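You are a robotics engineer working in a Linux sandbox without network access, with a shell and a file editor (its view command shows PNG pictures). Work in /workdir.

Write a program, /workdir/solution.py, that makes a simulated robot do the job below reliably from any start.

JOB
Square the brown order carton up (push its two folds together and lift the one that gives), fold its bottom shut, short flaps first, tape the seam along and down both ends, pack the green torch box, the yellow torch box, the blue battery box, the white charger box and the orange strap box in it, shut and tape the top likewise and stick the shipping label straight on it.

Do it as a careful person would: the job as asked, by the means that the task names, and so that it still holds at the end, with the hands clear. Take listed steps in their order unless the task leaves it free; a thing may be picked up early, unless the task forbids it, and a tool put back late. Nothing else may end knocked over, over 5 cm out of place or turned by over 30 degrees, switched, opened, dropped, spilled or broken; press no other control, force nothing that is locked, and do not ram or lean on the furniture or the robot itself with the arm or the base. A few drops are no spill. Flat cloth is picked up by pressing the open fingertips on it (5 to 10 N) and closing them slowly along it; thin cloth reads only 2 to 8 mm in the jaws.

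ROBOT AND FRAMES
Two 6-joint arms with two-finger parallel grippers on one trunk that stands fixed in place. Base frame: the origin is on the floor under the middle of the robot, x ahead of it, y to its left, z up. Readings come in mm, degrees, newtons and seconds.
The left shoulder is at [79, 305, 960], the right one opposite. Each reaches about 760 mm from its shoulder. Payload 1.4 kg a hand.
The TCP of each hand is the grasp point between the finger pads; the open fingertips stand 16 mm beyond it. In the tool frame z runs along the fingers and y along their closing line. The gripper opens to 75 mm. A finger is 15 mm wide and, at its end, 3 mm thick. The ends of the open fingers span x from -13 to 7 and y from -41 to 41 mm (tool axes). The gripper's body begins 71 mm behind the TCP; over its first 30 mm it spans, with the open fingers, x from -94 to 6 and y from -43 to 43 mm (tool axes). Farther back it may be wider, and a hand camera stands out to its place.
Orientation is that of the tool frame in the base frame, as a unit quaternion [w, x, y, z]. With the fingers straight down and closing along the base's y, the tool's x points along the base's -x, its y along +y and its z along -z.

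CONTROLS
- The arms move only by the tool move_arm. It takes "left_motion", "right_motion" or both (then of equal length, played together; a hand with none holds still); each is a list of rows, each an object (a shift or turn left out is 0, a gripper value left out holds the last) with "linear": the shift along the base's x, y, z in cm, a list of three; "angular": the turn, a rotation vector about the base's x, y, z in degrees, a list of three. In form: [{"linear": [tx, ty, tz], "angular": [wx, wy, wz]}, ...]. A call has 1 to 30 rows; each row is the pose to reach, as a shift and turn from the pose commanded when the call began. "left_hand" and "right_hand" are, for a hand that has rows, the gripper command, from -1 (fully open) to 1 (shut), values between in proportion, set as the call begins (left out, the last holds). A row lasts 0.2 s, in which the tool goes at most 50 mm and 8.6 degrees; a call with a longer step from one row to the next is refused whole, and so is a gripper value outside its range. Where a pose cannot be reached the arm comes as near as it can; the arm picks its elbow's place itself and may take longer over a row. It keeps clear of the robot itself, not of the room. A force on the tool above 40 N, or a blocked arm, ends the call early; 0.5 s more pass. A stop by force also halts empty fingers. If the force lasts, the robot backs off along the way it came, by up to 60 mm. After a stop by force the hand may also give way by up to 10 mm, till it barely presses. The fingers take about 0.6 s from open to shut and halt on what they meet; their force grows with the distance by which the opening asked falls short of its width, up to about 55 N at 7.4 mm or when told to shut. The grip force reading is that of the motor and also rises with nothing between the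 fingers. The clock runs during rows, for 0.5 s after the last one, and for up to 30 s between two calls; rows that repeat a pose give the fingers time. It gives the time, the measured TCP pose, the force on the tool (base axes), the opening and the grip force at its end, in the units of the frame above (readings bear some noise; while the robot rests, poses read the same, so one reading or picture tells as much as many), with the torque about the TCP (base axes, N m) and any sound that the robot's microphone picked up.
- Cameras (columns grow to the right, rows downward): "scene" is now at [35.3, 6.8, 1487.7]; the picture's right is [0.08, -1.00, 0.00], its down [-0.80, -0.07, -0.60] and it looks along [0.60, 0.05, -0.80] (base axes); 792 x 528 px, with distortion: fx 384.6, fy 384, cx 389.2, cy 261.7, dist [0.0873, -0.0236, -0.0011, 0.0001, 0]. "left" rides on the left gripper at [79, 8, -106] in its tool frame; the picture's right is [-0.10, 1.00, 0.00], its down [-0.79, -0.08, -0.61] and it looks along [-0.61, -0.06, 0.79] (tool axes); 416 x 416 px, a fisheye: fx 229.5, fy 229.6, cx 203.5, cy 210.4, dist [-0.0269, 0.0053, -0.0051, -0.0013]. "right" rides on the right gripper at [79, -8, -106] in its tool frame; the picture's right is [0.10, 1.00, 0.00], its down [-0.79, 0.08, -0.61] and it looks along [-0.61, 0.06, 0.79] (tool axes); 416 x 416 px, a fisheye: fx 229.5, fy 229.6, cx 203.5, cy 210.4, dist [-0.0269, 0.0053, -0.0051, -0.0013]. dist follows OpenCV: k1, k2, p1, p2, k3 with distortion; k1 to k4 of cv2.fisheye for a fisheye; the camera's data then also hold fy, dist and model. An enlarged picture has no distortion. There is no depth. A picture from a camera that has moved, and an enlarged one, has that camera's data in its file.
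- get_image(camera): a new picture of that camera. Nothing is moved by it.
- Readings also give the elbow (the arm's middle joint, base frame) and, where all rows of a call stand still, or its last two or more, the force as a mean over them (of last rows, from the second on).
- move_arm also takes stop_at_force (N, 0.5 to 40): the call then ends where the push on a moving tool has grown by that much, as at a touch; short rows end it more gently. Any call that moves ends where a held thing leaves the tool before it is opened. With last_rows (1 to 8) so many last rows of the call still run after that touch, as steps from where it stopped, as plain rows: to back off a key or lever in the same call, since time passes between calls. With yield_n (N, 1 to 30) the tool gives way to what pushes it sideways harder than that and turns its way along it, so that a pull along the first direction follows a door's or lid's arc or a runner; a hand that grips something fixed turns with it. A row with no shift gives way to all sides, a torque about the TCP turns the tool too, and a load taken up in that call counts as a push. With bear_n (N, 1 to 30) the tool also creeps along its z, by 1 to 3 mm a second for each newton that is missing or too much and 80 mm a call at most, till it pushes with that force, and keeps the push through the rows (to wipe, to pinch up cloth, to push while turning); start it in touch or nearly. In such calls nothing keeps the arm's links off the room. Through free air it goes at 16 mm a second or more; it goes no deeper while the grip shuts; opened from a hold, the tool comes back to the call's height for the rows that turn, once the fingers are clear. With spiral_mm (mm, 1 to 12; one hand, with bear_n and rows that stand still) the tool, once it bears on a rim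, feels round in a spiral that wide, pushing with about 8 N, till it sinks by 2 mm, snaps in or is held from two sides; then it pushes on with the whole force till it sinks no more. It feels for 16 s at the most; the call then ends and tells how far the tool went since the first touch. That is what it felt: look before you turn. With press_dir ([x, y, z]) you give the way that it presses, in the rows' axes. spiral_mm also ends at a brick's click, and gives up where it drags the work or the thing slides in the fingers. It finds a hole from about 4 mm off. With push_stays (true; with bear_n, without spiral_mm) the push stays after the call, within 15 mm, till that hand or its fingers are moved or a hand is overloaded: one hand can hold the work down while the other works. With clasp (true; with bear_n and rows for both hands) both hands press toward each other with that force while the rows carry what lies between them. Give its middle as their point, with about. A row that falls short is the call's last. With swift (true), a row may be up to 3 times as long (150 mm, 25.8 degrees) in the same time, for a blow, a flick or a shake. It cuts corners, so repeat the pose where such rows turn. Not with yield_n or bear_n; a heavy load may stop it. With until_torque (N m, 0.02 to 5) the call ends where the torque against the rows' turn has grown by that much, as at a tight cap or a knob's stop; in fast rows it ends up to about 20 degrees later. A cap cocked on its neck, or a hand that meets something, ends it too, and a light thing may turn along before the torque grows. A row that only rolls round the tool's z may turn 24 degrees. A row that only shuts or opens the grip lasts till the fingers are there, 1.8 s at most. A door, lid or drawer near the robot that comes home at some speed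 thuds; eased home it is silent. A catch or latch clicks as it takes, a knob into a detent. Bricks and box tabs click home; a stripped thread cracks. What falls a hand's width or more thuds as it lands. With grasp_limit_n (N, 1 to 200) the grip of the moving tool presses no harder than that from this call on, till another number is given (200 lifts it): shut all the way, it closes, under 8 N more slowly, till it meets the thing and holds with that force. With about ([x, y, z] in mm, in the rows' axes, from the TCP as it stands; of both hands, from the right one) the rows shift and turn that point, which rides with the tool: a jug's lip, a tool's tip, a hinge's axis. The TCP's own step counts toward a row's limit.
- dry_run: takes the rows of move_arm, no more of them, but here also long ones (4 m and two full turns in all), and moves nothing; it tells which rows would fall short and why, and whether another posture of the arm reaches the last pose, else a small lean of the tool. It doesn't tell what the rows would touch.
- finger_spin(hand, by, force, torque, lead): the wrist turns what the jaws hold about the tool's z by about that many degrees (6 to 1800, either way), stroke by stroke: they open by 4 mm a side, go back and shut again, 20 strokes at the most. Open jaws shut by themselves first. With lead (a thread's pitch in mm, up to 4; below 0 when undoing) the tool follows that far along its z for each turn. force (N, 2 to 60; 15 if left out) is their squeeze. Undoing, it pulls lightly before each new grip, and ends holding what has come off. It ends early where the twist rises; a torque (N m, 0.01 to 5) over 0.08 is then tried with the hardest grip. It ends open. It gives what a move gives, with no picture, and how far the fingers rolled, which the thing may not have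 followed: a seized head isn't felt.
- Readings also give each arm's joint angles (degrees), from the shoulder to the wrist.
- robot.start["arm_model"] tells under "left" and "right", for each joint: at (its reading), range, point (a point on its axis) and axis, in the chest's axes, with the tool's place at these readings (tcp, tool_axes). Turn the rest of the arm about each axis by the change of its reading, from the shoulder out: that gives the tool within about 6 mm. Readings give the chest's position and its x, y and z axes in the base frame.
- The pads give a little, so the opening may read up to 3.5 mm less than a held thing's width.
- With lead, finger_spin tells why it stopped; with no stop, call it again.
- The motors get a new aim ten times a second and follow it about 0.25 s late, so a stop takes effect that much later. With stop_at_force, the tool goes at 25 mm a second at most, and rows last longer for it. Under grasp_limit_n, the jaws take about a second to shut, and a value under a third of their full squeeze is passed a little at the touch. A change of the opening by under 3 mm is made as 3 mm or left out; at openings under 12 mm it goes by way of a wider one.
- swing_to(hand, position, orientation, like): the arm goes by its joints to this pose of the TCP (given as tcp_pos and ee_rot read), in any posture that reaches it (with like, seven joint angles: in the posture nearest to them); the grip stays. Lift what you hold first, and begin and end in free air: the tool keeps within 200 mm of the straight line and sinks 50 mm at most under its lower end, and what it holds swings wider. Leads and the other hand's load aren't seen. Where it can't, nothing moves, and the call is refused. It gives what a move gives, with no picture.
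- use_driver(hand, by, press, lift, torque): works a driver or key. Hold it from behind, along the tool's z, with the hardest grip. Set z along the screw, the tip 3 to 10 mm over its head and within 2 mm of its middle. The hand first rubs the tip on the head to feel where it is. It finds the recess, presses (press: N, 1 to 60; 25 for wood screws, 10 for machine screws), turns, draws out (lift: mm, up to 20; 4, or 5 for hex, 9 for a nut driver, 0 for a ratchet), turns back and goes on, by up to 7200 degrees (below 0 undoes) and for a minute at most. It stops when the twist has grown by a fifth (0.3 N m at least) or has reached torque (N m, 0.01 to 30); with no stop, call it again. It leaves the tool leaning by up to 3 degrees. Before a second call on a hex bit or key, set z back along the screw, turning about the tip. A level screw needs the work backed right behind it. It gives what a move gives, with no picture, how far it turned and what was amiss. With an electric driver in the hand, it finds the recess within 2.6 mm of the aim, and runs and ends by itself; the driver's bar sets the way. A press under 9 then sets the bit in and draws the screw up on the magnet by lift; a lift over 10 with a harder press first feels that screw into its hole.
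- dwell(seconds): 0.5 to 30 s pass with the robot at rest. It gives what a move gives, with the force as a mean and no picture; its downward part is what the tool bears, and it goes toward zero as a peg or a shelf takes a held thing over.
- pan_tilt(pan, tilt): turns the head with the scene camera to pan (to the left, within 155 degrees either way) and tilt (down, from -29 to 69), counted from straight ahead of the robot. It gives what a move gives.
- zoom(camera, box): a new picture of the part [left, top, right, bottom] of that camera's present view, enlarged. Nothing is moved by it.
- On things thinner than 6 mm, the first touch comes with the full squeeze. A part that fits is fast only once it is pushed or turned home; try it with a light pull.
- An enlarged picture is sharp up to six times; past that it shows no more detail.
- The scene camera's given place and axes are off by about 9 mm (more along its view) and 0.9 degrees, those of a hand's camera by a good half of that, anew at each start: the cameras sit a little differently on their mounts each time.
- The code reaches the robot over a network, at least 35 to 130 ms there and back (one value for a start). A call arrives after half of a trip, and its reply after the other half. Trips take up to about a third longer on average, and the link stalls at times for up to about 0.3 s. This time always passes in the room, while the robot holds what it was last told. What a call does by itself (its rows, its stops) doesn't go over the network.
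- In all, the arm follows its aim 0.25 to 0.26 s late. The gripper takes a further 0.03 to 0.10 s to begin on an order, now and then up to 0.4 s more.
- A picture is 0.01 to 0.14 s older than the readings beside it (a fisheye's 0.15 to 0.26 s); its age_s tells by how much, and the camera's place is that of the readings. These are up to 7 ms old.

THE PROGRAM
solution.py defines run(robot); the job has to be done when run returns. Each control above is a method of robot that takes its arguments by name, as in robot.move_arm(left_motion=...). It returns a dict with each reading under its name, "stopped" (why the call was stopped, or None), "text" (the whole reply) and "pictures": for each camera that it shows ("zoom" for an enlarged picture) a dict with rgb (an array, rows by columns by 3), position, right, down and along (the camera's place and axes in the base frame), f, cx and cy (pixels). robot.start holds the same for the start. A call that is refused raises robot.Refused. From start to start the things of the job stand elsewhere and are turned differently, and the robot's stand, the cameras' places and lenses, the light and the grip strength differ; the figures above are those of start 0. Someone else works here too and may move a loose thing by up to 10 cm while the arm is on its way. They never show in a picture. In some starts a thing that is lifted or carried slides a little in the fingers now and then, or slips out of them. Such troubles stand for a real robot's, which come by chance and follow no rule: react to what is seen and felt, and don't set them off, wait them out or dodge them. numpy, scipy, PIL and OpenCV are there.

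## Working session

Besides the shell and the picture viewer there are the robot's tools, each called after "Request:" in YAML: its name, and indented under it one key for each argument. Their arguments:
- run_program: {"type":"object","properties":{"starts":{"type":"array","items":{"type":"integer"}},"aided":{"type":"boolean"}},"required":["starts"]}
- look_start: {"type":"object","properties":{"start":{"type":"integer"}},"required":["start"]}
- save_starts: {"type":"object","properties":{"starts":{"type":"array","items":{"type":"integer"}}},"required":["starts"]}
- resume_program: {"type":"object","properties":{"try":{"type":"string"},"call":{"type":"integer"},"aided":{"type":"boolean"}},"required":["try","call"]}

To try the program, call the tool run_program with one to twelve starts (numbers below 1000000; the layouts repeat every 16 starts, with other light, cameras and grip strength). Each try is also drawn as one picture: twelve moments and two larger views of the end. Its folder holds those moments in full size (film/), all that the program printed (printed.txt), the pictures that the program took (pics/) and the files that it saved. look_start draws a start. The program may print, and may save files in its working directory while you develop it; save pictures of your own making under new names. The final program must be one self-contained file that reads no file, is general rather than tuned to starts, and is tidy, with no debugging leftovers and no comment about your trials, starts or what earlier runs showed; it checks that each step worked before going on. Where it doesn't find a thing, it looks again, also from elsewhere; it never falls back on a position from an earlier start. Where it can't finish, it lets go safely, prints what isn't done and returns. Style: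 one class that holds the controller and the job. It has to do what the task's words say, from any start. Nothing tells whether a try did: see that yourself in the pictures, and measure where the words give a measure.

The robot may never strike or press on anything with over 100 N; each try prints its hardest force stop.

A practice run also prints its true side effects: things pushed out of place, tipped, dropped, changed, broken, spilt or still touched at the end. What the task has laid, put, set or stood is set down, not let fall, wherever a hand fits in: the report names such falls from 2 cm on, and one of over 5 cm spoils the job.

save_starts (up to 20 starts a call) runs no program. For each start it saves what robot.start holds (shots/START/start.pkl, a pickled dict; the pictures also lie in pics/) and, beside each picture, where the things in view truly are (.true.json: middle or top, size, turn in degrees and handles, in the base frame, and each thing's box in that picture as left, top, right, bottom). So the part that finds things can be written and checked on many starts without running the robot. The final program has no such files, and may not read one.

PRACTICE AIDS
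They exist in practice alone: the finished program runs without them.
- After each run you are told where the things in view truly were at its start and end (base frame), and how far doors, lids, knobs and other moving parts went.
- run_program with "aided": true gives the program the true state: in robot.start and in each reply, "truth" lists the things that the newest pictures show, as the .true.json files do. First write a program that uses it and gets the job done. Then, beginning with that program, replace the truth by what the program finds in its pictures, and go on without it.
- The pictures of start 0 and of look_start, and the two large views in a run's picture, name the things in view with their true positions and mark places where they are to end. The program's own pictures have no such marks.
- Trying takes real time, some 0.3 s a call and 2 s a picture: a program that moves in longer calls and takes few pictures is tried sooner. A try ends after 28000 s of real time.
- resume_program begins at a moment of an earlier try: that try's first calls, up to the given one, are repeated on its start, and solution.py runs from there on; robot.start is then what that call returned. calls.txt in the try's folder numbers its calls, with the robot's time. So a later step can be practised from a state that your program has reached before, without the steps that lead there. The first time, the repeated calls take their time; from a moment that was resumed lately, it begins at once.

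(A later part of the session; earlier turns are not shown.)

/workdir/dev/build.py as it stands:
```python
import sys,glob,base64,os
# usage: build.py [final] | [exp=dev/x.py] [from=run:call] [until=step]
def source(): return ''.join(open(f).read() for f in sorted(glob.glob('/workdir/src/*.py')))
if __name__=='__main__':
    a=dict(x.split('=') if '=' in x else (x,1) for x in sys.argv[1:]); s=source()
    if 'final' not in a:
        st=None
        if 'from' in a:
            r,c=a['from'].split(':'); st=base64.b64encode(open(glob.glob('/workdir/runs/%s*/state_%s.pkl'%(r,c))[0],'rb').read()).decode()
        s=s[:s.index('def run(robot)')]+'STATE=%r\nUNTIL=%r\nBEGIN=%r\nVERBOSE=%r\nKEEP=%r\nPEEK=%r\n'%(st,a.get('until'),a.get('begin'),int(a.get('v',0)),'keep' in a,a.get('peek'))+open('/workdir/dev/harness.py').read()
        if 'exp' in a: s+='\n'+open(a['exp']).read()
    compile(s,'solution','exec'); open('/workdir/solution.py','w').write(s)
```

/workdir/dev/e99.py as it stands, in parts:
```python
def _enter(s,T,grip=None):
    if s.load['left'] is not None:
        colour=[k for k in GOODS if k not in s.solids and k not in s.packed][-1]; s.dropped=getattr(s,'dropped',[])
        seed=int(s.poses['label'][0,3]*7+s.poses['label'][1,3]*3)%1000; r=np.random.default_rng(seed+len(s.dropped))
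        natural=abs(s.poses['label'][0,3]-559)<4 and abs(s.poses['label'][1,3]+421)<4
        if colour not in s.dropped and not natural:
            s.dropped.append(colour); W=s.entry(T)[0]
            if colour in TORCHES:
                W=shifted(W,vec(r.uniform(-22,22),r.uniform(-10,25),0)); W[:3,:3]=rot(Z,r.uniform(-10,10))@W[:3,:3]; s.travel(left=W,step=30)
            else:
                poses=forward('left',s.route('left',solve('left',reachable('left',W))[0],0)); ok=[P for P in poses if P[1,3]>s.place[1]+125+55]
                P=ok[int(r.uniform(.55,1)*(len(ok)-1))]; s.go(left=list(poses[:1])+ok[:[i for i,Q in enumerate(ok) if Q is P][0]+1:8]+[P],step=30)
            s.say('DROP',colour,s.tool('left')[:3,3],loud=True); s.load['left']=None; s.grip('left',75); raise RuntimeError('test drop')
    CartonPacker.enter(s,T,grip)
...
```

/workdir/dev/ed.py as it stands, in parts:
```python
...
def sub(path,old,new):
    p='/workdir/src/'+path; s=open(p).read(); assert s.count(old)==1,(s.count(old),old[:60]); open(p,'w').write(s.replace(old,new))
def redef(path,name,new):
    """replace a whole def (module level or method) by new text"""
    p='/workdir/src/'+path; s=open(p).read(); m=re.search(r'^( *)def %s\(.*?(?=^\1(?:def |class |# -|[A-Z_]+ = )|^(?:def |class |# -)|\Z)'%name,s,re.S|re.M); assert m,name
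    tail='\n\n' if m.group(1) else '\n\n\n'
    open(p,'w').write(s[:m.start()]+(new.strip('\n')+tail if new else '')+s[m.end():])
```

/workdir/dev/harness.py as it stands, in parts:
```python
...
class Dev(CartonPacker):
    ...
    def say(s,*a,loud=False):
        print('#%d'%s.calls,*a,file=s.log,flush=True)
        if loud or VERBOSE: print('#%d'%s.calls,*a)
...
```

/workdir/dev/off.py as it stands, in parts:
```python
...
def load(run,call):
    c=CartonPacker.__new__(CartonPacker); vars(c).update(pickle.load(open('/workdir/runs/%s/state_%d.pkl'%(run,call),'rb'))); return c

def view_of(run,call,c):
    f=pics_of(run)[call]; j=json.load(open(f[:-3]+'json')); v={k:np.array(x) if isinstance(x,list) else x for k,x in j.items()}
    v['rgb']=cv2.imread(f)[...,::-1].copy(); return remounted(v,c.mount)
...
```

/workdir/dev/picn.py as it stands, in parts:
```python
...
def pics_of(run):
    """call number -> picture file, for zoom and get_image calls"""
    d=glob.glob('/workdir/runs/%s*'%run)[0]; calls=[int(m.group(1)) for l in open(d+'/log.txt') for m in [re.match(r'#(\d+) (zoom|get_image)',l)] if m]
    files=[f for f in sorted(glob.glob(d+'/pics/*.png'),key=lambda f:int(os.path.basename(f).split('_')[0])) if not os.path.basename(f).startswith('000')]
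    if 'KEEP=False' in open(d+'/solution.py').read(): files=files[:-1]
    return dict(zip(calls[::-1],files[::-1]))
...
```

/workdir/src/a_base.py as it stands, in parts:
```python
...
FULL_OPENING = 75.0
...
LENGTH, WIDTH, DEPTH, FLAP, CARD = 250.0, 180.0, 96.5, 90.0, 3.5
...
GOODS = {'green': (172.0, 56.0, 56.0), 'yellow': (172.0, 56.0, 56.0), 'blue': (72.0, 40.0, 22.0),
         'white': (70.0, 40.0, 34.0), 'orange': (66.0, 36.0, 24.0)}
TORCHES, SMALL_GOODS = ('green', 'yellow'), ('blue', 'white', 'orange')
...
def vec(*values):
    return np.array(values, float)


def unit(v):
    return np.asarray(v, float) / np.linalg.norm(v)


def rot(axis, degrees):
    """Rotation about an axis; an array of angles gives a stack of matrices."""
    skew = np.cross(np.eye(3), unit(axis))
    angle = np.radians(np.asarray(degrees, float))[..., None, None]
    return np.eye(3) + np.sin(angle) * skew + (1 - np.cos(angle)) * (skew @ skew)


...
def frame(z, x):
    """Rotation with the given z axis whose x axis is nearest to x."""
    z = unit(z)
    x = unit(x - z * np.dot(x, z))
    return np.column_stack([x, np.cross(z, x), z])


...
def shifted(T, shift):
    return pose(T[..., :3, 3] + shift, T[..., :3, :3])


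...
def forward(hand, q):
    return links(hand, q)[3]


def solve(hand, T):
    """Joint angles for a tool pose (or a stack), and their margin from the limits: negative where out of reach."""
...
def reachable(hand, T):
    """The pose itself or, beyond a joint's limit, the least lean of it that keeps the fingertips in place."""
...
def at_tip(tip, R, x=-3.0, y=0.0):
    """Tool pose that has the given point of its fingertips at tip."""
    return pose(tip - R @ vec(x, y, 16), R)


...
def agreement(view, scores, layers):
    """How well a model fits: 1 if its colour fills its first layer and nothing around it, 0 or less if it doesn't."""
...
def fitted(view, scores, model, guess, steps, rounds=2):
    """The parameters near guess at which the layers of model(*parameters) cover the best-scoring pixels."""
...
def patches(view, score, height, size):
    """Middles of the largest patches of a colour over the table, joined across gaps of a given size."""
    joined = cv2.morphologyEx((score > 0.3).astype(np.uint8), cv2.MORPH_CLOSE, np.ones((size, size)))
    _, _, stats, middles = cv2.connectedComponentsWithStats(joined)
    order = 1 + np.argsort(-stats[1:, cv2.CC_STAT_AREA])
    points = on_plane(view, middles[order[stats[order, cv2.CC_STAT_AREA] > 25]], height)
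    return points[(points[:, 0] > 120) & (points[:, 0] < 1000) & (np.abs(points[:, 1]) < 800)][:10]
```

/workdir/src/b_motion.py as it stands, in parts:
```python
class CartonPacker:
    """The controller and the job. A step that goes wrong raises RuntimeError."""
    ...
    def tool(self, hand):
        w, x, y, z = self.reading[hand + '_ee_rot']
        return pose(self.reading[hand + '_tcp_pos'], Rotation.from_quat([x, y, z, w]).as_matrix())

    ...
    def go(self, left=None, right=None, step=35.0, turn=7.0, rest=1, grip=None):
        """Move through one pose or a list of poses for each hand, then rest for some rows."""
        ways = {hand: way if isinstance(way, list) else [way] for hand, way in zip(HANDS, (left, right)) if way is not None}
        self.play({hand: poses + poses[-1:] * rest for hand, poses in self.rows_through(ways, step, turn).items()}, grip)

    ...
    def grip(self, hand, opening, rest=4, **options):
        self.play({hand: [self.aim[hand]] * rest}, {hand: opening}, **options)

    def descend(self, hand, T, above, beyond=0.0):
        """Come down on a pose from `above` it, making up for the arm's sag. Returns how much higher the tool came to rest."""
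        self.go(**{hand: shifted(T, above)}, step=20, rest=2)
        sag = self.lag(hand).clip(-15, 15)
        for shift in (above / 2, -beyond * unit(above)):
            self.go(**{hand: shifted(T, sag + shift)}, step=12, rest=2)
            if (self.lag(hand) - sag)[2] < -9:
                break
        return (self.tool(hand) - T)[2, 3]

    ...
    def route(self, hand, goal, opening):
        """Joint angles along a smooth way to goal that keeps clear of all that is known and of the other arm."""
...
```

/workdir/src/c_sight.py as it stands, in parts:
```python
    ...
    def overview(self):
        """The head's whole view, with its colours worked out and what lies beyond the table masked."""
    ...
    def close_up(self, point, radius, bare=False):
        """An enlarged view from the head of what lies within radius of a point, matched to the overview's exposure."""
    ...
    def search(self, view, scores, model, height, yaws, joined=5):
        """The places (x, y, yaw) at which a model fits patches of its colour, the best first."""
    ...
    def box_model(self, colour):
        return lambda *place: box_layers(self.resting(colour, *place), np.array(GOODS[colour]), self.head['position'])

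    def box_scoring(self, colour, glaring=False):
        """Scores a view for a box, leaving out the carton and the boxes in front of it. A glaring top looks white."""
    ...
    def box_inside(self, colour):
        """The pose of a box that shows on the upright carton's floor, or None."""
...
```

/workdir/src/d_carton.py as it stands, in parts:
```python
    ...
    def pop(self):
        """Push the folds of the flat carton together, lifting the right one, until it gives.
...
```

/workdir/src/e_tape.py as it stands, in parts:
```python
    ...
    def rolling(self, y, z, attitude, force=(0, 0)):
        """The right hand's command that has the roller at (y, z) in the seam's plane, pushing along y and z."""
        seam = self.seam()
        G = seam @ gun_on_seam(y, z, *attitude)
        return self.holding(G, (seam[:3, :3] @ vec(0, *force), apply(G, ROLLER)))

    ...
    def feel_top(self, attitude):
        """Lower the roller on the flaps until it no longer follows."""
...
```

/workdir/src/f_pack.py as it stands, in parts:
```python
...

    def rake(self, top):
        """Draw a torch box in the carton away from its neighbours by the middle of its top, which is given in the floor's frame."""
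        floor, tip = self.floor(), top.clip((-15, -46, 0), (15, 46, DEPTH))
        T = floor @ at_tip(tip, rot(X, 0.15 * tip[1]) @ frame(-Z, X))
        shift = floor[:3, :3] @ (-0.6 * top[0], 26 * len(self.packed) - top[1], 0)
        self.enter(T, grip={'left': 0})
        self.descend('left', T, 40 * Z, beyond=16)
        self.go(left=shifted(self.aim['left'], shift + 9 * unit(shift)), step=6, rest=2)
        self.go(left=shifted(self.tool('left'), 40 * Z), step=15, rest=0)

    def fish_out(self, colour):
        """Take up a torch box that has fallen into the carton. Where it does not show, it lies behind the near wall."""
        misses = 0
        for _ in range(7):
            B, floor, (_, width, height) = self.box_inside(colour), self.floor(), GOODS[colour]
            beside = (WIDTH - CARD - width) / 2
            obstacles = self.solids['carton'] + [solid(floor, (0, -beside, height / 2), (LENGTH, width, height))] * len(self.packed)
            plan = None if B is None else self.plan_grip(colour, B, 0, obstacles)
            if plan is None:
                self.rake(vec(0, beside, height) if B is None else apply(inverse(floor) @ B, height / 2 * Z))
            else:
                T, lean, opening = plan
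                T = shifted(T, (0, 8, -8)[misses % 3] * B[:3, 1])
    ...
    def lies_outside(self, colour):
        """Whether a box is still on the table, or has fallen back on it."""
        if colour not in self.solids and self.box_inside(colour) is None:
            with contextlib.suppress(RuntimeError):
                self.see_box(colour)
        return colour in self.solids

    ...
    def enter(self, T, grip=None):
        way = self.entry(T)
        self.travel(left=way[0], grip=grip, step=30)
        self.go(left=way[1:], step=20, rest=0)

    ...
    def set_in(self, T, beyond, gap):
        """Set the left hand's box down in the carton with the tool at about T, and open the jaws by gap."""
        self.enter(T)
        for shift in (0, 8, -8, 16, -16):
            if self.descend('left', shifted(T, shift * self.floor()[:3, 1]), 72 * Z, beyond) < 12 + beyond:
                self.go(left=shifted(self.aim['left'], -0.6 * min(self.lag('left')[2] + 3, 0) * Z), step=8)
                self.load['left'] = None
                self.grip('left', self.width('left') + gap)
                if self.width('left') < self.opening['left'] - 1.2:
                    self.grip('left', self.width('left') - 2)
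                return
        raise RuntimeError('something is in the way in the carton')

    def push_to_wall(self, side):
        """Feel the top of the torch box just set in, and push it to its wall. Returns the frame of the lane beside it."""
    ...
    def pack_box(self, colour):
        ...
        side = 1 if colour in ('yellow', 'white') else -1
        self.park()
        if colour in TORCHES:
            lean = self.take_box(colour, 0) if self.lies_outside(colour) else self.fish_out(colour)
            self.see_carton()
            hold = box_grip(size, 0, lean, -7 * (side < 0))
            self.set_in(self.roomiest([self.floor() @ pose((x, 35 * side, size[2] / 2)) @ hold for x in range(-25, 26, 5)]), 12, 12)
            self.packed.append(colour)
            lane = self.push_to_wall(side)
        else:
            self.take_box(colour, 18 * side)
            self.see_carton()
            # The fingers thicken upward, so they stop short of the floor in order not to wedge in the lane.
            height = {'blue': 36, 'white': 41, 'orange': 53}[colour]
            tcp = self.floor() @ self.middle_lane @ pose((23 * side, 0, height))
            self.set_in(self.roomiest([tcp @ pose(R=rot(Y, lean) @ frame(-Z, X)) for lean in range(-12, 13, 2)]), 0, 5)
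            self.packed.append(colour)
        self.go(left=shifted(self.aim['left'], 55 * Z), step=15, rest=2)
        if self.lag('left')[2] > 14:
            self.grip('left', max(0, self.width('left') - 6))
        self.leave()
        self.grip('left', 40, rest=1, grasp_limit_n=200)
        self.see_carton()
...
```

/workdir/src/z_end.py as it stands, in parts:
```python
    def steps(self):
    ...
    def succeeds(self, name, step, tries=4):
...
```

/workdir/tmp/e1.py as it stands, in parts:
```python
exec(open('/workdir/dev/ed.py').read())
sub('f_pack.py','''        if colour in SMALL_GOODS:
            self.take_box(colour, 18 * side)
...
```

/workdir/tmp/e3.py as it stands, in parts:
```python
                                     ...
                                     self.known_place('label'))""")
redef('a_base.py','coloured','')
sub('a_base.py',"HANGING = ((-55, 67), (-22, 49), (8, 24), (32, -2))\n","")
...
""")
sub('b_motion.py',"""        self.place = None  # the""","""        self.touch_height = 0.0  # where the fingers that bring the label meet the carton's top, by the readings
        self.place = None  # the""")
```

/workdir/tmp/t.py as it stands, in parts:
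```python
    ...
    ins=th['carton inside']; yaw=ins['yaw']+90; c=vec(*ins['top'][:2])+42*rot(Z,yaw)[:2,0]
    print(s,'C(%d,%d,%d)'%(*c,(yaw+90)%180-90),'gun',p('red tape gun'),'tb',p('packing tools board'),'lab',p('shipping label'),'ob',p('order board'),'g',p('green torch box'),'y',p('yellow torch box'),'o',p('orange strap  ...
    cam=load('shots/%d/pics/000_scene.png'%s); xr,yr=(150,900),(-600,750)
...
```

```bash
cd /workdir; cp -r src bak/src_166; python3 - <<'E'
exec(open('dev/ed.py').read())
sub('a_base.py',"(points[:, 0] > 120)","(points[:, 0] > 250)")
sub('b_motion.py',"""        for shift in (above / 2, -beyond * unit(above)):
            self.go(**{hand: shifted(T, sag + shift)}, step=12, rest=2)""","""        for shift, step in ((above / 2, 12), (-beyond * unit(above), 7 if beyond else 12)):
            self.go(**{hand: shifted(T, sag + shift)}, step=step, rest=2)""")
redef('f_pack.py','rake','''
    def rake(self, top):
        """Draw a torch box in the carton, its top given in the floor's frame, away from what it lies against.

        One finger feels for a gap behind the box. Where there is none, it drags the box by the edge of its top.
        """
        def finger(beyond, height):
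            y = np.clip(top[1] + back * (width / 2 + beyond), -WIDTH / 2, WIDTH / 2)
            return floor @ at_tip(vec(np.clip(top[0], -15, 15), y, height), rot(X, 0.13 * y) @ frame(-Z, X), y=-39 * back)

        floor, width = self.floor(), GOODS['green'][1]
        distance = 24 * len(self.packed) - top[1]
        back = -np.sign(distance)
        self.enter(finger(-12, top[2]), grip={'left': FULL_OPENING})
        height = top[2] + self.descend('left', finger(-12, top[2]), 30 * Z, beyond=12)
        for beyond in (4, 0, 8, -4, 12, -8):
            self.go(left=shifted(self.tool('left'), 15 * Z), step=15, rest=0)
            if self.descend('left', finger(beyond, height - 22), 42 * Z) < 13:
                break
        self.go(left=shifted(self.aim['left'], floor[:3, :3] @ (-0.5 * top[0], distance - 12 * back, 0)), step=6, rest=2)
        self.go(left=shifted(self.tool('left'), 45 * Z), step=15, rest=0)
''')
sub('f_pack.py',"if colour not in self.solids and self.box_inside(colour) is None:","if colour not in self.solids and (colour in SMALL_GOODS or self.box_inside(colour) is None):")
sub('f_pack.py',"""        for shift in (0, 8, -8, 16, -16):
            if self.descend('left', shifted(T, shift * self.floor()[:3, 1]), 72 * Z, beyond) < 12 + beyond:""","""        for shift, slack in ((0, 12), (8, 12), (-8, 12), (16, 12), (-16, 12), (0, 27)):
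            if self.descend('left', shifted(T, shift * self.floor()[:3, 1]), 72 * Z, beyond) < slack + beyond:""")
sub('f_pack.py',"""            lane = self.push_to_wall(side)
        else:
""","""            lane = self.push_to_wall(side)
        elif not self.lies_outside(colour) and self.box_inside(colour) is not None:
            print(f'The {colour} box has slipped into the carton, where the fingers cannot get at it.')
            self.packed.append(colour)
            return
        else:
""")
import json,glob
L={}
for n in range(16):
    f=(glob.glob('shots/%d/pics/*scene*.true.json'%n)+glob.glob('shots/%d/*scene*.true.json'%n))[0]
    L[n]=[t['centre'][:2] for t in json.load(open(f))['things'] if t['name']=='shipping label'][0]
print(L)
s=open('dev/e99.py').read()
s='LAY=%r\ndef lay(s): return min(LAY,key=lambda n:np.linalg.norm(s.poses["label"][:2,3]-LAY[n]))\nGUNS=(1,3,4,6,11,14)\n'%L+s
s=s.replace("natural=abs(s.poses['label'][0,3]-559)<4 and abs(s.poses['label'][1,3]+421)<4","natural=False")
s=s.replace("if colour in TORCHES:\n                W=","if colour in TORCHES or (colour,lay(s)) in (('blue',9),('white',2),('orange',8),('white',0)):\n                W=")
s+='''
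def _feel(s,att):
    if lay(s) in GUNS and not getattr(s,'gun_dropped',0):
        s.gun_dropped=1; share={1:.3,3:.45,4:.6,6:.75,11:.9,14:.15}[lay(s)]
        poses=forward('right',s.route('right',solve('right',reachable('right',s.rolling(-85,75,att)))[0],0)); n=int(share*160)
        s.go(right=list(poses[:n:8])+[poses[n]],step=28); s.say('DROP gun',s.tool('right')[:3,3],loud=True); s.load['right']=None; s.grip('right',75); raise RuntimeError('test drop')
    CartonPacker.feel_top(s,att)
Dev.feel_top=_feel
def main(c):
    for name,step in c.steps():
        if name=='turn it upright' and lay(c) in GUNS: return
        if not c.succeeds(name,step,4 if 'tape' in name else 3):
            c.say('GAVE UP',name,loud=True); return
'''
open('dev/e100.py','w').write(s)
E
python3 dev/build.py exp=dev/e100.py until=12; python3 - <<'E'
import sys; sys.path.insert(0,'/workdir/dev')
exec(open('/workdir/dev/off.py').read())
c=load('166_start1029',519)
c.robot=None
import time
v=view_of('166_start1029',520,c)
class R:
    class Refused(Exception): pass
    def __init__(s): s.q=[520,521,522]
    def get_image(s,**k): return s.z()
    def zoom(s,**k): return s.z()
    def z(s):
        n=s.q.pop(0); f=pics_of('166_start1029')[n]; j=json.load(open(f[:-3]+'json')); v={k:np.array(x) if isinstance(x,list) else x for k,x in j.items()}
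        v['rgb']=cv2.imread(f)[...,::-1].copy(); return {'pictures':{'scene':v,'zoom':v}}
c.robot=R(); c.overview(); near=c.close_up(vec(450,300,760),80); view=c.close_up(vec(450,300,760),250)
sc=c.box_scoring('white'); m=c.box_model('white')
for p in c.search(view,sc(view),m,765,range(0,360,20)): print(p,agreement(view,sc(view),m(*p)),agreement(near,sc(near),m(*fitted(near,sc(near),m,p,(8,8,4)))))
E
```

```text
{0: [631.0, -421.0], 1: [542.0, -360.0], 2: [568.0, -322.0], 3: [625.0, -410.0], 4: [552.0, -481.0], 5: [575.0, -410.0], 6: [517.0, -468.0], 7: [559.0, -421.0], 8: [470.0, -363.0], 9: [488.0, -412.0], 10: [631.0, -324.0], 11: [563.0, -381.0], 12: [529.0, -464.0], 13: [628.0, -420.0], 14: [549.0, -468.0], 15: [493.0, -369.0]}
[428.51 293.41 208.55] 0.7265089154243469 0.8170648813247681
```

Request:
run_program:
  starts: [1017,1026,1016,1029,1024,1021,1009,1011,1012,1014,1019,1022]
  aided: true

```text
start 1017: the program ran to its end; ended at 1076 s after 612 calls; force stops 0; side effects: od cells was dropped, not set down; picture: runs/167_start1017/film.png
truly, at the start (base frame, mm): brown order carton middle [399.0, 126.0, 742.0], turned -87.0 degrees; green torch box middle [551.0, 375.0, 776.0], turned -128.0 degrees; brown order carton inside top [357.0, 124.0, 833.0], turned -87.0 degrees; yellow torch box middle [480.0, 431.0, 776.0], turned -128.0 degrees; blue battery box middle [450.0, 521.0, 759.0], turned -128.0 degrees; white charger box middle [385.0, 440.0, 765.0], turned -128.0 degrees; orange strap box middle [363.0, 524.0, 760.0], turned -128.0 degrees; shipping label middle [488.0, -412.0, 823.0], turned -83.0 degrees; brown order carton back bottom flap middle [314.0, -58.0, 752.0], turned to 0.0 degrees (shut 90.0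, open 0.0); brown order carton front bottom flap middle [305.0, 122.0, 742.0], turned to 0.0 degrees (shut 90.0, open 0.0); brown order carton back wall middle [407.0, -54.0, 752.0], turned to 178.0 degrees (shut 90.0, open 0.0); brown order carton left bottom flap middle [308.0, 157.0, 749.0], turned to 0.0 degrees (shut 90.0, open 0.0); brown order carton left wall middle [397.0, 161.0, 749.0], turned to 2.0 degrees (shut 90.0, open 0.0); order board middle [457.0, 449.0, 744.0], turned -128.0 degrees; brown order carton back top flap middle [501.0, -49.0, 752.0], turned to 0.0 degrees (shut 90.0, open 0.0); brown order carton front top flap middle [493.0, 130.0, 742.0], turned to 0.0 degrees (shut 90.0, open 0.0)
truly, at the end (base frame, mm): brown order carton middle [481.0, 36.0, 790.0], turned -84.0 degrees; green torch box middle [451.0, 33.0, 776.0], turned 96.0 degrees; brown order carton inside top [390.0, 27.0, 748.0], turned -84.0 degrees; yellow torch box middle [330.0, 7.0, 775.0], turned 96.0 degrees; blue battery box middle [389.0, -26.0, 758.0], turned 97.0 degrees; white charger box middle [389.0, 58.0, 767.0], turned 87.0 degrees; orange strap box middle [397.0, -29.0, 781.0], turned 97.0 degrees; shipping label middle [488.0, -412.0, 823.0], turned -83.0 degrees; red tape gun middle [335.0, -419.0, 777.0], turned -104.0 degrees
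truly, parts that move: brown order carton back bottom flap turns from 90 (shut) to 0 (open) degrees: 0 at the start, -15.2 to 90.3 on the way, 89.8 at the end; brown order carton front bottom flap turns from 90 (shut) to 0 (open) degrees: 0 at the start, -12.7 to 90.3 on the way, 89.8 at the end; brown order carton back wall turns from 90 (shut) to 0 (open) degrees: 178 at the start, 45 to 178 on the way, 90.7 at the end; brown order carton left bottom flap turns from 90 (shut) to 0 (open) degrees: 0 at the start, 0 to 103.5 on the way, 89.7 at the end; brown order carton left wall turns from 90 (shut) to 0 (open) degrees: 2 at the start, 2 to 135 on the way, 89.3 at the end; brown order carton back top flap turns from 90 (shut) to 0 (open) degrees: 0 at the start, -3 to 2.1 on the way, -1.3 at the end; brown order carton front top flap turns from 90 (shut) to 0 (open) degrees: 0 at the start, -3.5 to 4.1 on the way, -1.2 at the end; brown order carton left top flap turns from 90 (shut) to 0 (open) degrees: 0 at the start, 0 to 0 on the way, 0 at the end
#146 ! fold_from_open:1532<fold_flaps:1561 ['stopped in row 2 (left hand): the held thing left the tool; the commanded pose is now the measured one']
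#260 DROP green [400.5  46.  997.6]
#261 Trouble ('test drop') _enter:2449<set_in:2075<pack_box:2119
Trouble in trying to pack the green box: test drop
#353 DROP yellow [401.3  33.8 998.4]
#354 Trouble ('test drop') _enter:2449<set_in:2075<pack_box:2119
Trouble in trying to pack the yellow box: test drop
#492 DROP blue [378.6   2.3 996.1]
#493 Trouble ('test drop') _enter:2449<set_in:2075<pack_box:2132
Trouble in trying to pack the blue box: test drop
The blue box has slipped into the carton, where the fingers cannot get at it.
#536 DROP white [ 454.   218.  1000.3]
#537 Trouble ('test drop') _enter:2449<set_in:2075<pack_box:2132
Trouble in trying to pack the white box: test drop
#545 see_box white [476.8 262.8 757. ] err [ 3.8 -2.2 -7. ] -1.9
#546 see_box white [476.9 262.7 757. ] err [ 3.9 -2.3 -7. ] -2.2
#580 DROP orange [446.3 423.2 908.8]
#581 Trouble ('test drop') _enter:2449<set_in:2075<pack_box:2132
Trouble in trying to pack the orange box: test drop
#610 END step 12 t=1073 cpu=76

start 1026: the program ran to its end; ended at 941 s after 567 calls; force stops 0; side effects: od charger was dropped, not set down; picture: runs/167_start1026/film.png
truly, at the start (base frame, mm): green torch box middle [382.0, 493.0, 776.0], turned 100.0 degrees; brown order carton inside top [408.0, 226.0, 833.0], turned -80.0 degrees; yellow torch box middle [471.0, 509.0, 776.0], turned 100.0 degrees; blue battery box middle [559.0, 472.0, 759.0], turned 100.0 degrees; white charger box middle [540.0, 575.0, 765.0], turned 100.0 degrees; orange strap box middle [618.0, 536.0, 760.0], turned 100.0 degrees; shipping label middle [568.0, -322.0, 823.0], turned -95.0 degrees; brown order carton back bottom flap middle [388.0, 40.0, 752.0], turned to 0.0 degrees (shut 90.0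, open 0.0); brown order carton back wall middle [480.0, 56.0, 752.0], turned to 178.0 degrees (shut 90.0, open 0.0); brown order carton front bottom flap middle [357.0, 217.0, 742.0], turned to 0.0 degrees (shut 90.0, open 0.0); brown order carton left bottom flap middle [355.0, 252.0, 749.0], turned to 0.0 degrees (shut 90.0, open 0.0); brown order carton left wall middle [443.0, 268.0, 749.0], turned to 2.0 degrees (shut 90.0, open 0.0); brown order carton back top flap middle [573.0, 72.0, 752.0], turned to 0.0 degrees (shut 90.0, open 0.0); red tape gun middle [515.0, -161.0, 777.0], turned -5.0 degrees; brown order carton front top flap middle [542.0, 249.0, 742.0], turned to 0.0 degrees (shut 90.0, open 0.0); brown order carton left top flap middle [532.0, 283.0, 749.0], turned to 0.0 degrees (shut 90.0, open 0.0)
truly, at the end (base frame, mm): green torch box middle [454.0, 134.0, 775.0], turned 92.0 degrees; brown order carton inside top [392.0, 136.0, 748.0], turned -88.0 degrees; yellow torch box middle [330.0, 135.0, 775.0], turned 92.0 degrees; blue battery box middle [394.0, 95.0, 758.0], turned 92.0 degrees; white charger box middle [374.0, 208.0, 767.0], turned 98.0 degrees; orange strap box middle [618.0, 536.0, 760.0], turned 100.0 degrees; shipping label middle [568.0, -322.0, 823.0], turned -95.0 degrees
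truly, parts that move: brown order carton back bottom flap turns from 90 (shut) to 0 (open) degrees: 0 at the start, -14.2 to 90.3 on the way, 89.9 at the end; brown order carton back wall turns from 90 (shut) to 0 (open) degrees: 178 at the start, 45 to 178 on the way, 88.1 at the end; brown order carton front bottom flap turns from 90 (shut) to 0 (open) degrees: 0 at the start, -11.8 to 90.3 on the way, 89.9 at the end; brown order carton left bottom flap turns from 90 (shut) to 0 (open) degrees: 0 at the start, 0 to 104.9 on the way, 89.7 at the end; brown order carton left wall turns from 90 (shut) to 0 (open) degrees: 2 at the start, 2 to 135 on the way, 91.9 at the end; brown order carton back top flap turns from 90 (shut) to 0 (open) degrees: 0 at the start, -1.6 to 11.2 on the way, -1.3 at the end; brown order carton front top flap turns from 90 (shut) to 0 (open) degrees: 0 at the start, -1.3 to 2.6 on the way, -1 at the end; brown order carton left top flap turns from 90 (shut) to 0 (open) degrees: 0 at the start, 0 to 0 on the way, 0 at the end
#255 DROP green [395.3 128.  997.9]
#256 Trouble ('test drop') _enter:2449<set_in:2075<pack_box:2119
Trouble in trying to pack the green box: test drop
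#310 DROP yellow [393.9 145.6 999.4]
#311 Trouble ('test drop') _enter:2449<set_in:2075<pack_box:2119
Trouble in trying to pack the yellow box: test drop
#380 DROP blue [566.6 363.1 930.6]
#381 Trouble ('test drop') _enter:2449<set_in:2075<pack_box:2132
Trouble in trying to pack the blue box: test drop
#424 DROP white [409.3 184.2 997.1]
#425 Trouble ('test drop') _enter:2449<set_in:2075<pack_box:2132
Trouble in trying to pack the white box: test drop
#493 Trouble ('the white box is not to be seen') locate:947<see_box:1082<see_box:1088<take_box:1974<pack_box:2127
Trouble in trying to pack the white box: the white box is not to be seen
#565 Trouble ('the white box is not to be seen') locate:947<see_box:1082<see_box:1088<take_box:1974<pack_box:2127
Trouble in trying to pack the white box: the white box is not to be seen
#565 GAVE UP pack the white box
#565 END step 10 t=937 cpu=101

start 1016: the program ran to its end; ended at 1364 s after 817 calls; force stops 0; side effects: od straps was dropped, not set down; picture: runs/167_start1016/film.png
truly, at the start (base frame, mm): green torch box middle [645.0, 503.0, 776.0], turned -95.0 degrees; brown order carton inside top [377.0, 236.0, 833.0], turned -95.0 degrees; yellow torch box middle [555.0, 511.0, 776.0], turned -95.0 degrees; blue battery box middle [480.0, 570.0, 759.0], turned -95.0 degrees; white charger box middle [471.0, 467.0, 765.0], turned -95.0 degrees; orange strap box middle [405.0, 525.0, 760.0], turned -95.0 degrees; shipping label middle [470.0, -363.0, 823.0], turned -90.0 degrees; brown order carton back bottom flap middle [310.0, 61.0, 752.0], turned to 0.0 degrees (shut 90.0, open 0.0); brown order carton right bottom flap middle [311.0, 26.0, 745.0], turned to -0.0 degrees (shut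 90.0, open 0.0); brown order carton back wall middle [404.0, 53.0, 752.0], turned to 178.0 degrees (shut 90.0, open 0.0); brown order carton back top flap middle [497.0, 45.0, 752.0], turned to 0.0 degrees (shut 90.0, open 0.0); brown order carton front bottom flap middle [326.0, 240.0, 742.0], turned to 0.0 degrees (shut 90.0, open 0.0); red tape gun middle [403.0, -208.0, 777.0], turned 0.0 degrees; brown order carton left bottom flap middle [333.0, 275.0, 749.0], turned to 0.0 degrees (shut 90.0, open 0.0); brown order carton left wall middle [422.0, 267.0, 749.0], turned to 2.0 degrees (shut 90.0, open 0.0); brown order carton front top flap middle [513.0, 224.0, 742.0], turned to 0.0 degrees (shut 90.0, open 0.0)
truly, at the end (base frame, mm): green torch box middle [356.0, 59.0, 775.0], turned -97.0 degrees; brown order carton inside top [296.0, 75.0, 748.0], turned -97.0 degrees; yellow torch box middle [233.0, 71.0, 775.0], turned -97.0 degrees; blue battery box middle [290.0, 26.0, 758.0], turned 83.0 degrees; white charger box middle [300.0, 114.0, 764.0], turned 83.0 degrees; orange strap box middle [291.0, 15.0, 787.0], turned 97.0 degrees; shipping label middle [470.0, -363.0, 823.0], turned -90.0 degrees; red tape gun middle [315.0, -352.0, 777.0], turned -96.0 degrees
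truly, parts that move: brown order carton back bottom flap turns from 90 (shut) to 0 (open) degrees: 0 at the start, -17.2 to 90.3 on the way, 90 at the end; brown order carton right bottom flap turns from 90 (shut) to 0 (open) degrees: -0 at the start, -0 to 101.1 on the way, 89.7 at the end; brown order carton back wall turns from 90 (shut) to 0 (open) degrees: 178 at the start, 45 to 178 on the way, 91.1 at the end; brown order carton back top flap turns from 90 (shut) to 0 (open) degrees: 0 at the start, -3.3 to 2.7 on the way, -1.4 at the end; brown order carton front bottom flap turns from 90 (shut) to 0 (open) degrees: 0 at the start, -13.1 to 90.3 on the way, 90 at the end; brown order carton left bottom flap turns from 90 (shut) to 0 (open) degrees: 0 at the start, 0 to 102.2 on the way, 89.7 at the end; brown order carton left wall turns from 90 (shut) to 0 (open) degrees: 2 at the start, 2 to 135 on the way, 88.9 at the end; brown order carton front top flap turns from 90 (shut) to 0 (open) degrees: 0 at the start, -1.8 to 4.9 on the way, -0.8 at the end
#298 DROP green [423.2  81.8 997.7]
#299 Trouble ('test drop') _enter:2449<set_in:2075<pack_box:2119
Trouble in trying to pack the green box: test drop
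#386 ! lift_box:1962<take_box:1985 ['stopped in row 5 (left hand): the held thing left the tool; the commanded pose is now the measured one']
#389 Trouble ('stopped in row 5 (left hand): the held thing left the tool; the commanded pose is now the measured one') lift_box:1962<take_box:1985<pack_box:2116
Trouble in trying to pack the yellow box: stopped in row 5 (left hand): the held thing left the tool; the commanded pose is now the measured one
#408 DROP yellow [380.9  69.4 996.1]
#409 Trouble ('test drop') _enter:2449<set_in:2075<pack_box:2119
Trouble in trying to pack the yellow box: test drop
#628 DROP blue [501.9 302.5 956.6]
#629 Trouble ('test drop') _enter:2449<set_in:2075<pack_box:2132
Trouble in trying to pack the blue box: test drop
#671 DROP white [451.7 310.9 974. ]
#672 Trouble ('test drop') _enter:2449<set_in:2075<pack_box:2132
Trouble in trying to pack the white box: test drop
#715 DROP orange [ 313.4   48.  1000.4]
#716 Trouble ('test drop') _enter:2449<set_in:2075<pack_box:2132
Trouble in trying to pack the orange box: test drop
#741 see_box orange [ 456.8 -393.1  752. ] err [ 165.8 -408.1  -35. ] -6.6
#741 see_box orange [ 456.8 -393.1  752. ] err [ 165.8 -408.1  -35. ] -6.6
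#759 see_box orange [ 456.7 -392.8  752. ] err [ 165.7 -407.8  -35. ] -6.7
#759 see_box orange [ 456.7 -392.8  752. ] err [ 165.7 -407.8  -35. ] -6.7
#776 see_box orange [ 455.5 -393.7  752. ] err [ 164.5 -408.7  -35. ] -6.7
#776 see_box orange [ 455.5 -393.7  752. ] err [ 164.5 -408.7  -35. ] -6.7
#776 Trouble ('the orange box is out of reach') slide_box:1925<take_box:1978<pack_box:2127
Trouble in trying to pack the orange box: the orange box is out of reach
#797 see_box orange [ 455.9 -391.8  752. ] err [ 164.9 -406.8  -35. ] -5.7
#797 see_box orange [ 455.9 -391.8  752. ] err [ 164.9 -406.8  -35. ] -5.7
#815 see_box orange [ 455.5 -394.1  752. ] err [ 164.5 -409.1  -35. ] -6.7
#815 see_box orange [ 455.5 -394.1  752. ] err [ 164.5 -409.1  -35. ] -6.7
#815 Trouble ('the orange box is out of reach') slide_box:1925<take_box:1978<pack_box:2127
Trouble in trying to pack the orange box: the orange box is out of reach
#815 GAVE UP pack the orange box
#815 END step 11 t=1360 cpu=102

start 1029: the program ran to its end; ended at 1011 s after 539 calls; force stops 0; side effects: none; picture: runs/167_start1029/film.png
truly, at the start (base frame, mm): brown order carton middle [440.0, 131.0, 742.0], turned -71.0 degrees; green torch box middle [596.0, 436.0, 776.0], turned -94.0 degrees; brown order carton inside top [400.0, 117.0, 833.0], turned -71.0 degrees; yellow torch box middle [507.0, 442.0, 776.0], turned -94.0 degrees; blue battery box middle [430.0, 500.0, 759.0], turned -94.0 degrees; white charger box middle [423.0, 396.0, 765.0], turned -94.0 degrees; orange strap box middle [357.0, 453.0, 760.0], turned -94.0 degrees; shipping label middle [575.0, -410.0, 823.0], turned -90.0 degrees; brown order carton front bottom flap middle [351.0, 101.0, 742.0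], turned to 0.0 degrees (shut 90.0, open 0.0); brown order carton back bottom flap middle [408.0, -70.0, 752.0], turned to 0.0 degrees (shut 90.0, open 0.0); brown order carton left bottom flap middle [344.0, 135.0, 749.0], turned to 0.0 degrees (shut 90.0, open 0.0); brown order carton back wall middle [497.0, -40.0, 752.0], turned to 178.0 degrees (shut 90.0, open 0.0); brown order carton left wall middle [429.0, 164.0, 749.0], turned to 2.0 degrees (shut 90.0, open 0.0); order board middle [477.0, 444.0, 744.0], turned -94.0 degrees; brown order carton front top flap middle [529.0, 161.0, 742.0], turned to 0.0 degrees (shut 90.0, open 0.0); brown order carton left top flap middle [514.0, 193.0, 749.0], turned to 0.0 degrees (shut 90.0, open 0.0)
truly, at the end (base frame, mm): brown order carton middle [445.0, 62.0, 790.0], turned -88.0 degrees; green torch box middle [415.0, 56.0, 775.0], turned -88.0 degrees; brown order carton inside top [354.0, 59.0, 748.0], turned -88.0 degrees; yellow torch box middle [292.0, 53.0, 775.0], turned 92.0 degrees; blue battery box middle [358.0, 5.0, 767.0], turned 92.0 degrees; white charger box middle [353.0, 98.0, 764.0], turned 92.0 degrees; orange strap box middle [358.0, 5.0, 799.0], turned 94.0 degrees; shipping label middle [575.0, -410.0, 823.0], turned -90.0 degrees; red tape gun middle [421.0, -395.0, 777.0], turned -99.0 degrees
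truly, parts that move: brown order carton front bottom flap turns from 90 (shut) to 0 (open) degrees: 0 at the start, -12.6 to 90.3 on the way, 90 at the end; brown order carton back bottom flap turns from 90 (shut) to 0 (open) degrees: 0 at the start, -14.9 to 90.3 on the way, 90 at the end; brown order carton left bottom flap turns from 90 (shut) to 0 (open) degrees: 0 at the start, 0 to 103.3 on the way, 89.7 at the end; brown order carton back wall turns from 90 (shut) to 0 (open) degrees: 178 at the start, 45 to 178 on the way, 89.8 at the end; brown order carton left wall turns from 90 (shut) to 0 (open) degrees: 2 at the start, 2 to 135 on the way, 90.2 at the end; brown order carton front top flap turns from 90 (shut) to 0 (open) degrees: 0 at the start, -1.1 to 2.6 on the way, 0.1 at the end; brown order carton left top flap turns from 90 (shut) to 0 (open) degrees: 0 at the start, 0 to 0 on the way, 0 at the end; brown order carton back top flap turns from 90 (shut) to 0 (open) degrees: 0 at the start, -4.1 to 7.3 on the way, -1.4 at the end
#157 ! push:1418<fold_long_flap:1429 ['stopped in row 4 (left hand): the held thing left the tool; the commanded pose is now the measured one']
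#264 DROP green [398.2  77.3 994.8]
#265 Trouble ('test drop') _enter:2449<set_in:2075<pack_box:2119
Trouble in trying to pack the green box: test drop
#319 DROP yellow [370.   82.2 999.3]
#320 Trouble ('test drop') _enter:2449<set_in:2075<pack_box:2119
Trouble in trying to pack the yellow box: test drop
#404 DROP blue [485.3 307.1 955.7]
#405 Trouble ('test drop') _enter:2449<set_in:2075<pack_box:2132
Trouble in trying to pack the blue box: test drop
#413 see_box blue [526.5 274.3 751. ] err [ 2.5 -6.7 -9. ] -7.4
#414 see_box blue [526.1 274.3 751. ] err [ 2.1 -6.7 -9. ] -7.3
#448 DROP white [390.6 280.8 918.5]
#449 Trouble ('test drop') _enter:2449<set_in:2075<pack_box:2132
Trouble in trying to pack the white box: test drop
#492 DROP orange [424.2 337.  950.3]
#493 Trouble ('test drop') _enter:2449<set_in:2075<pack_box:2132
Trouble in trying to pack the orange box: test drop
#537 END step 12 t=1007 cpu=72

start 1024: the program ran to its end; ended at 913 s after 481 calls; force stops 0; side effects: od charger was dropped, not set down; picture: runs/167_start1024/film.png
truly, at the start (base frame, mm): green torch box middle [663.0, 458.0, 776.0], turned -79.0 degrees; brown order carton inside top [474.0, 135.0, 833.0], turned -100.0 degrees; yellow torch box middle [575.0, 441.0, 776.0], turned -79.0 degrees; blue battery box middle [486.0, 476.0, 759.0], turned -79.0 degrees; white charger box middle [506.0, 374.0, 765.0], turned -79.0 degrees; orange strap box middle [427.0, 412.0, 760.0], turned -79.0 degrees; shipping label middle [631.0, -421.0, 823.0], turned -92.0 degrees; brown order carton back bottom flap middle [393.0, -33.0, 752.0], turned to 0.0 degrees (shut 90.0, open 0.0); brown order carton right bottom flap middle [391.0, -68.0, 745.0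], turned to -0.0 degrees (shut 90.0, open 0.0); brown order carton front bottom flap middle [423.0, 144.0, 742.0], turned to 0.0 degrees (shut 90.0, open 0.0); brown order carton back wall middle [485.0, -49.0, 752.0], turned to 178.0 degrees (shut 90.0, open 0.0); brown order carton left bottom flap middle [433.0, 178.0, 749.0], turned to 0.0 degrees (shut 90.0, open 0.0); brown order carton left wall middle [522.0, 163.0, 749.0], turned to 2.0 degrees (shut 90.0, open 0.0); brown order carton back top flap middle [578.0, -65.0, 752.0], turned to 0.0 degrees (shut 90.0, open 0.0); brown order carton left top flap middle [610.0, 148.0, 749.0], turned to 0.0 degrees (shut 90.0, open 0.0); order board middle [545.0, 435.0, 744.0], turned -79.0 degrees
truly, at the end (base frame, mm): green torch box middle [448.0, 62.0, 775.0], turned 90.0 degrees; brown order carton inside top [386.0, 67.0, 748.0], turned -90.0 degrees; yellow torch box middle [323.0, 60.0, 775.0], turned -90.0 degrees; blue battery box middle [386.0, 15.0, 758.0], turned 89.0 degrees; white charger box middle [388.0, 129.0, 764.0], turned 84.0 degrees; orange strap box middle [361.0, 395.0, 752.0], turned -81.0 degrees; shipping label middle [631.0, -421.0, 823.0], turned -92.0 degrees
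truly, parts that move: brown order carton back bottom flap turns from 90 (shut) to 0 (open) degrees: 0 at the start, -14.8 to 90.3 on the way, 90 at the end; brown order carton right bottom flap turns from 90 (shut) to 0 (open) degrees: -0 at the start, -0 to 106.4 on the way, 89.7 at the end; brown order carton front bottom flap turns from 90 (shut) to 0 (open) degrees: 0 at the start, -12.1 to 90.3 on the way, 90 at the end; brown order carton back wall turns from 90 (shut) to 0 (open) degrees: 178 at the start, 45 to 178 on the way, 89.7 at the end; brown order carton left bottom flap turns from 90 (shut) to 0 (open) degrees: 0 at the start, 0 to 103.8 on the way, 89.7 at the end; brown order carton left wall turns from 90 (shut) to 0 (open) degrees: 2 at the start, 2 to 135 on the way, 90.3 at the end; brown order carton back top flap turns from 90 (shut) to 0 (open) degrees: 0 at the start, -0.5 to 14.6 on the way, -0.4 at the end; brown order carton left top flap turns from 90 (shut) to 0 (open) degrees: 0 at the start, 0 to 1.1 on the way, 0.1 at the end
#240 see_box orange [387.4 400.8 756.7] err [ 5.4  0.8 -1.3] -1.1
#281 DROP green [384.3  64.4 998.7]
#282 Trouble ('test drop') _enter:2449<set_in:2075<pack_box:2119
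Trouble in trying to pack the green box: test drop
#335 DROP yellow [396.5  85.  999.7]
#336 Trouble ('test drop') _enter:2449<set_in:2075<pack_box:2119
Trouble in trying to pack the yellow box: test drop
#390 DROP blue [474.  312.  957.7]
#391 Trouble ('test drop') _enter:2449<set_in:2075<pack_box:2132
Trouble in trying to pack the blue box: test drop
#399 see_box blue [527.7 275.3 751. ] err [-4.3  8.3  0. ] -1.2
#400 see_box blue [527.7 275.3 751. ] err [-4.3  8.3  0. ] -1.2
#435 DROP white [ 378.1  108.6 1001.1]
#436 Trouble ('test drop') _enter:2449<set_in:2075<pack_box:2132
Trouble in trying to pack the white box: test drop
#444 see_box white [365.  398.8 757. ] err [-23.  269.8  -7. ] 13.9
#445 see_box white [365.  398.8 757. ] err [-23.  269.8  -7. ] 13.9
#447 moved? white True
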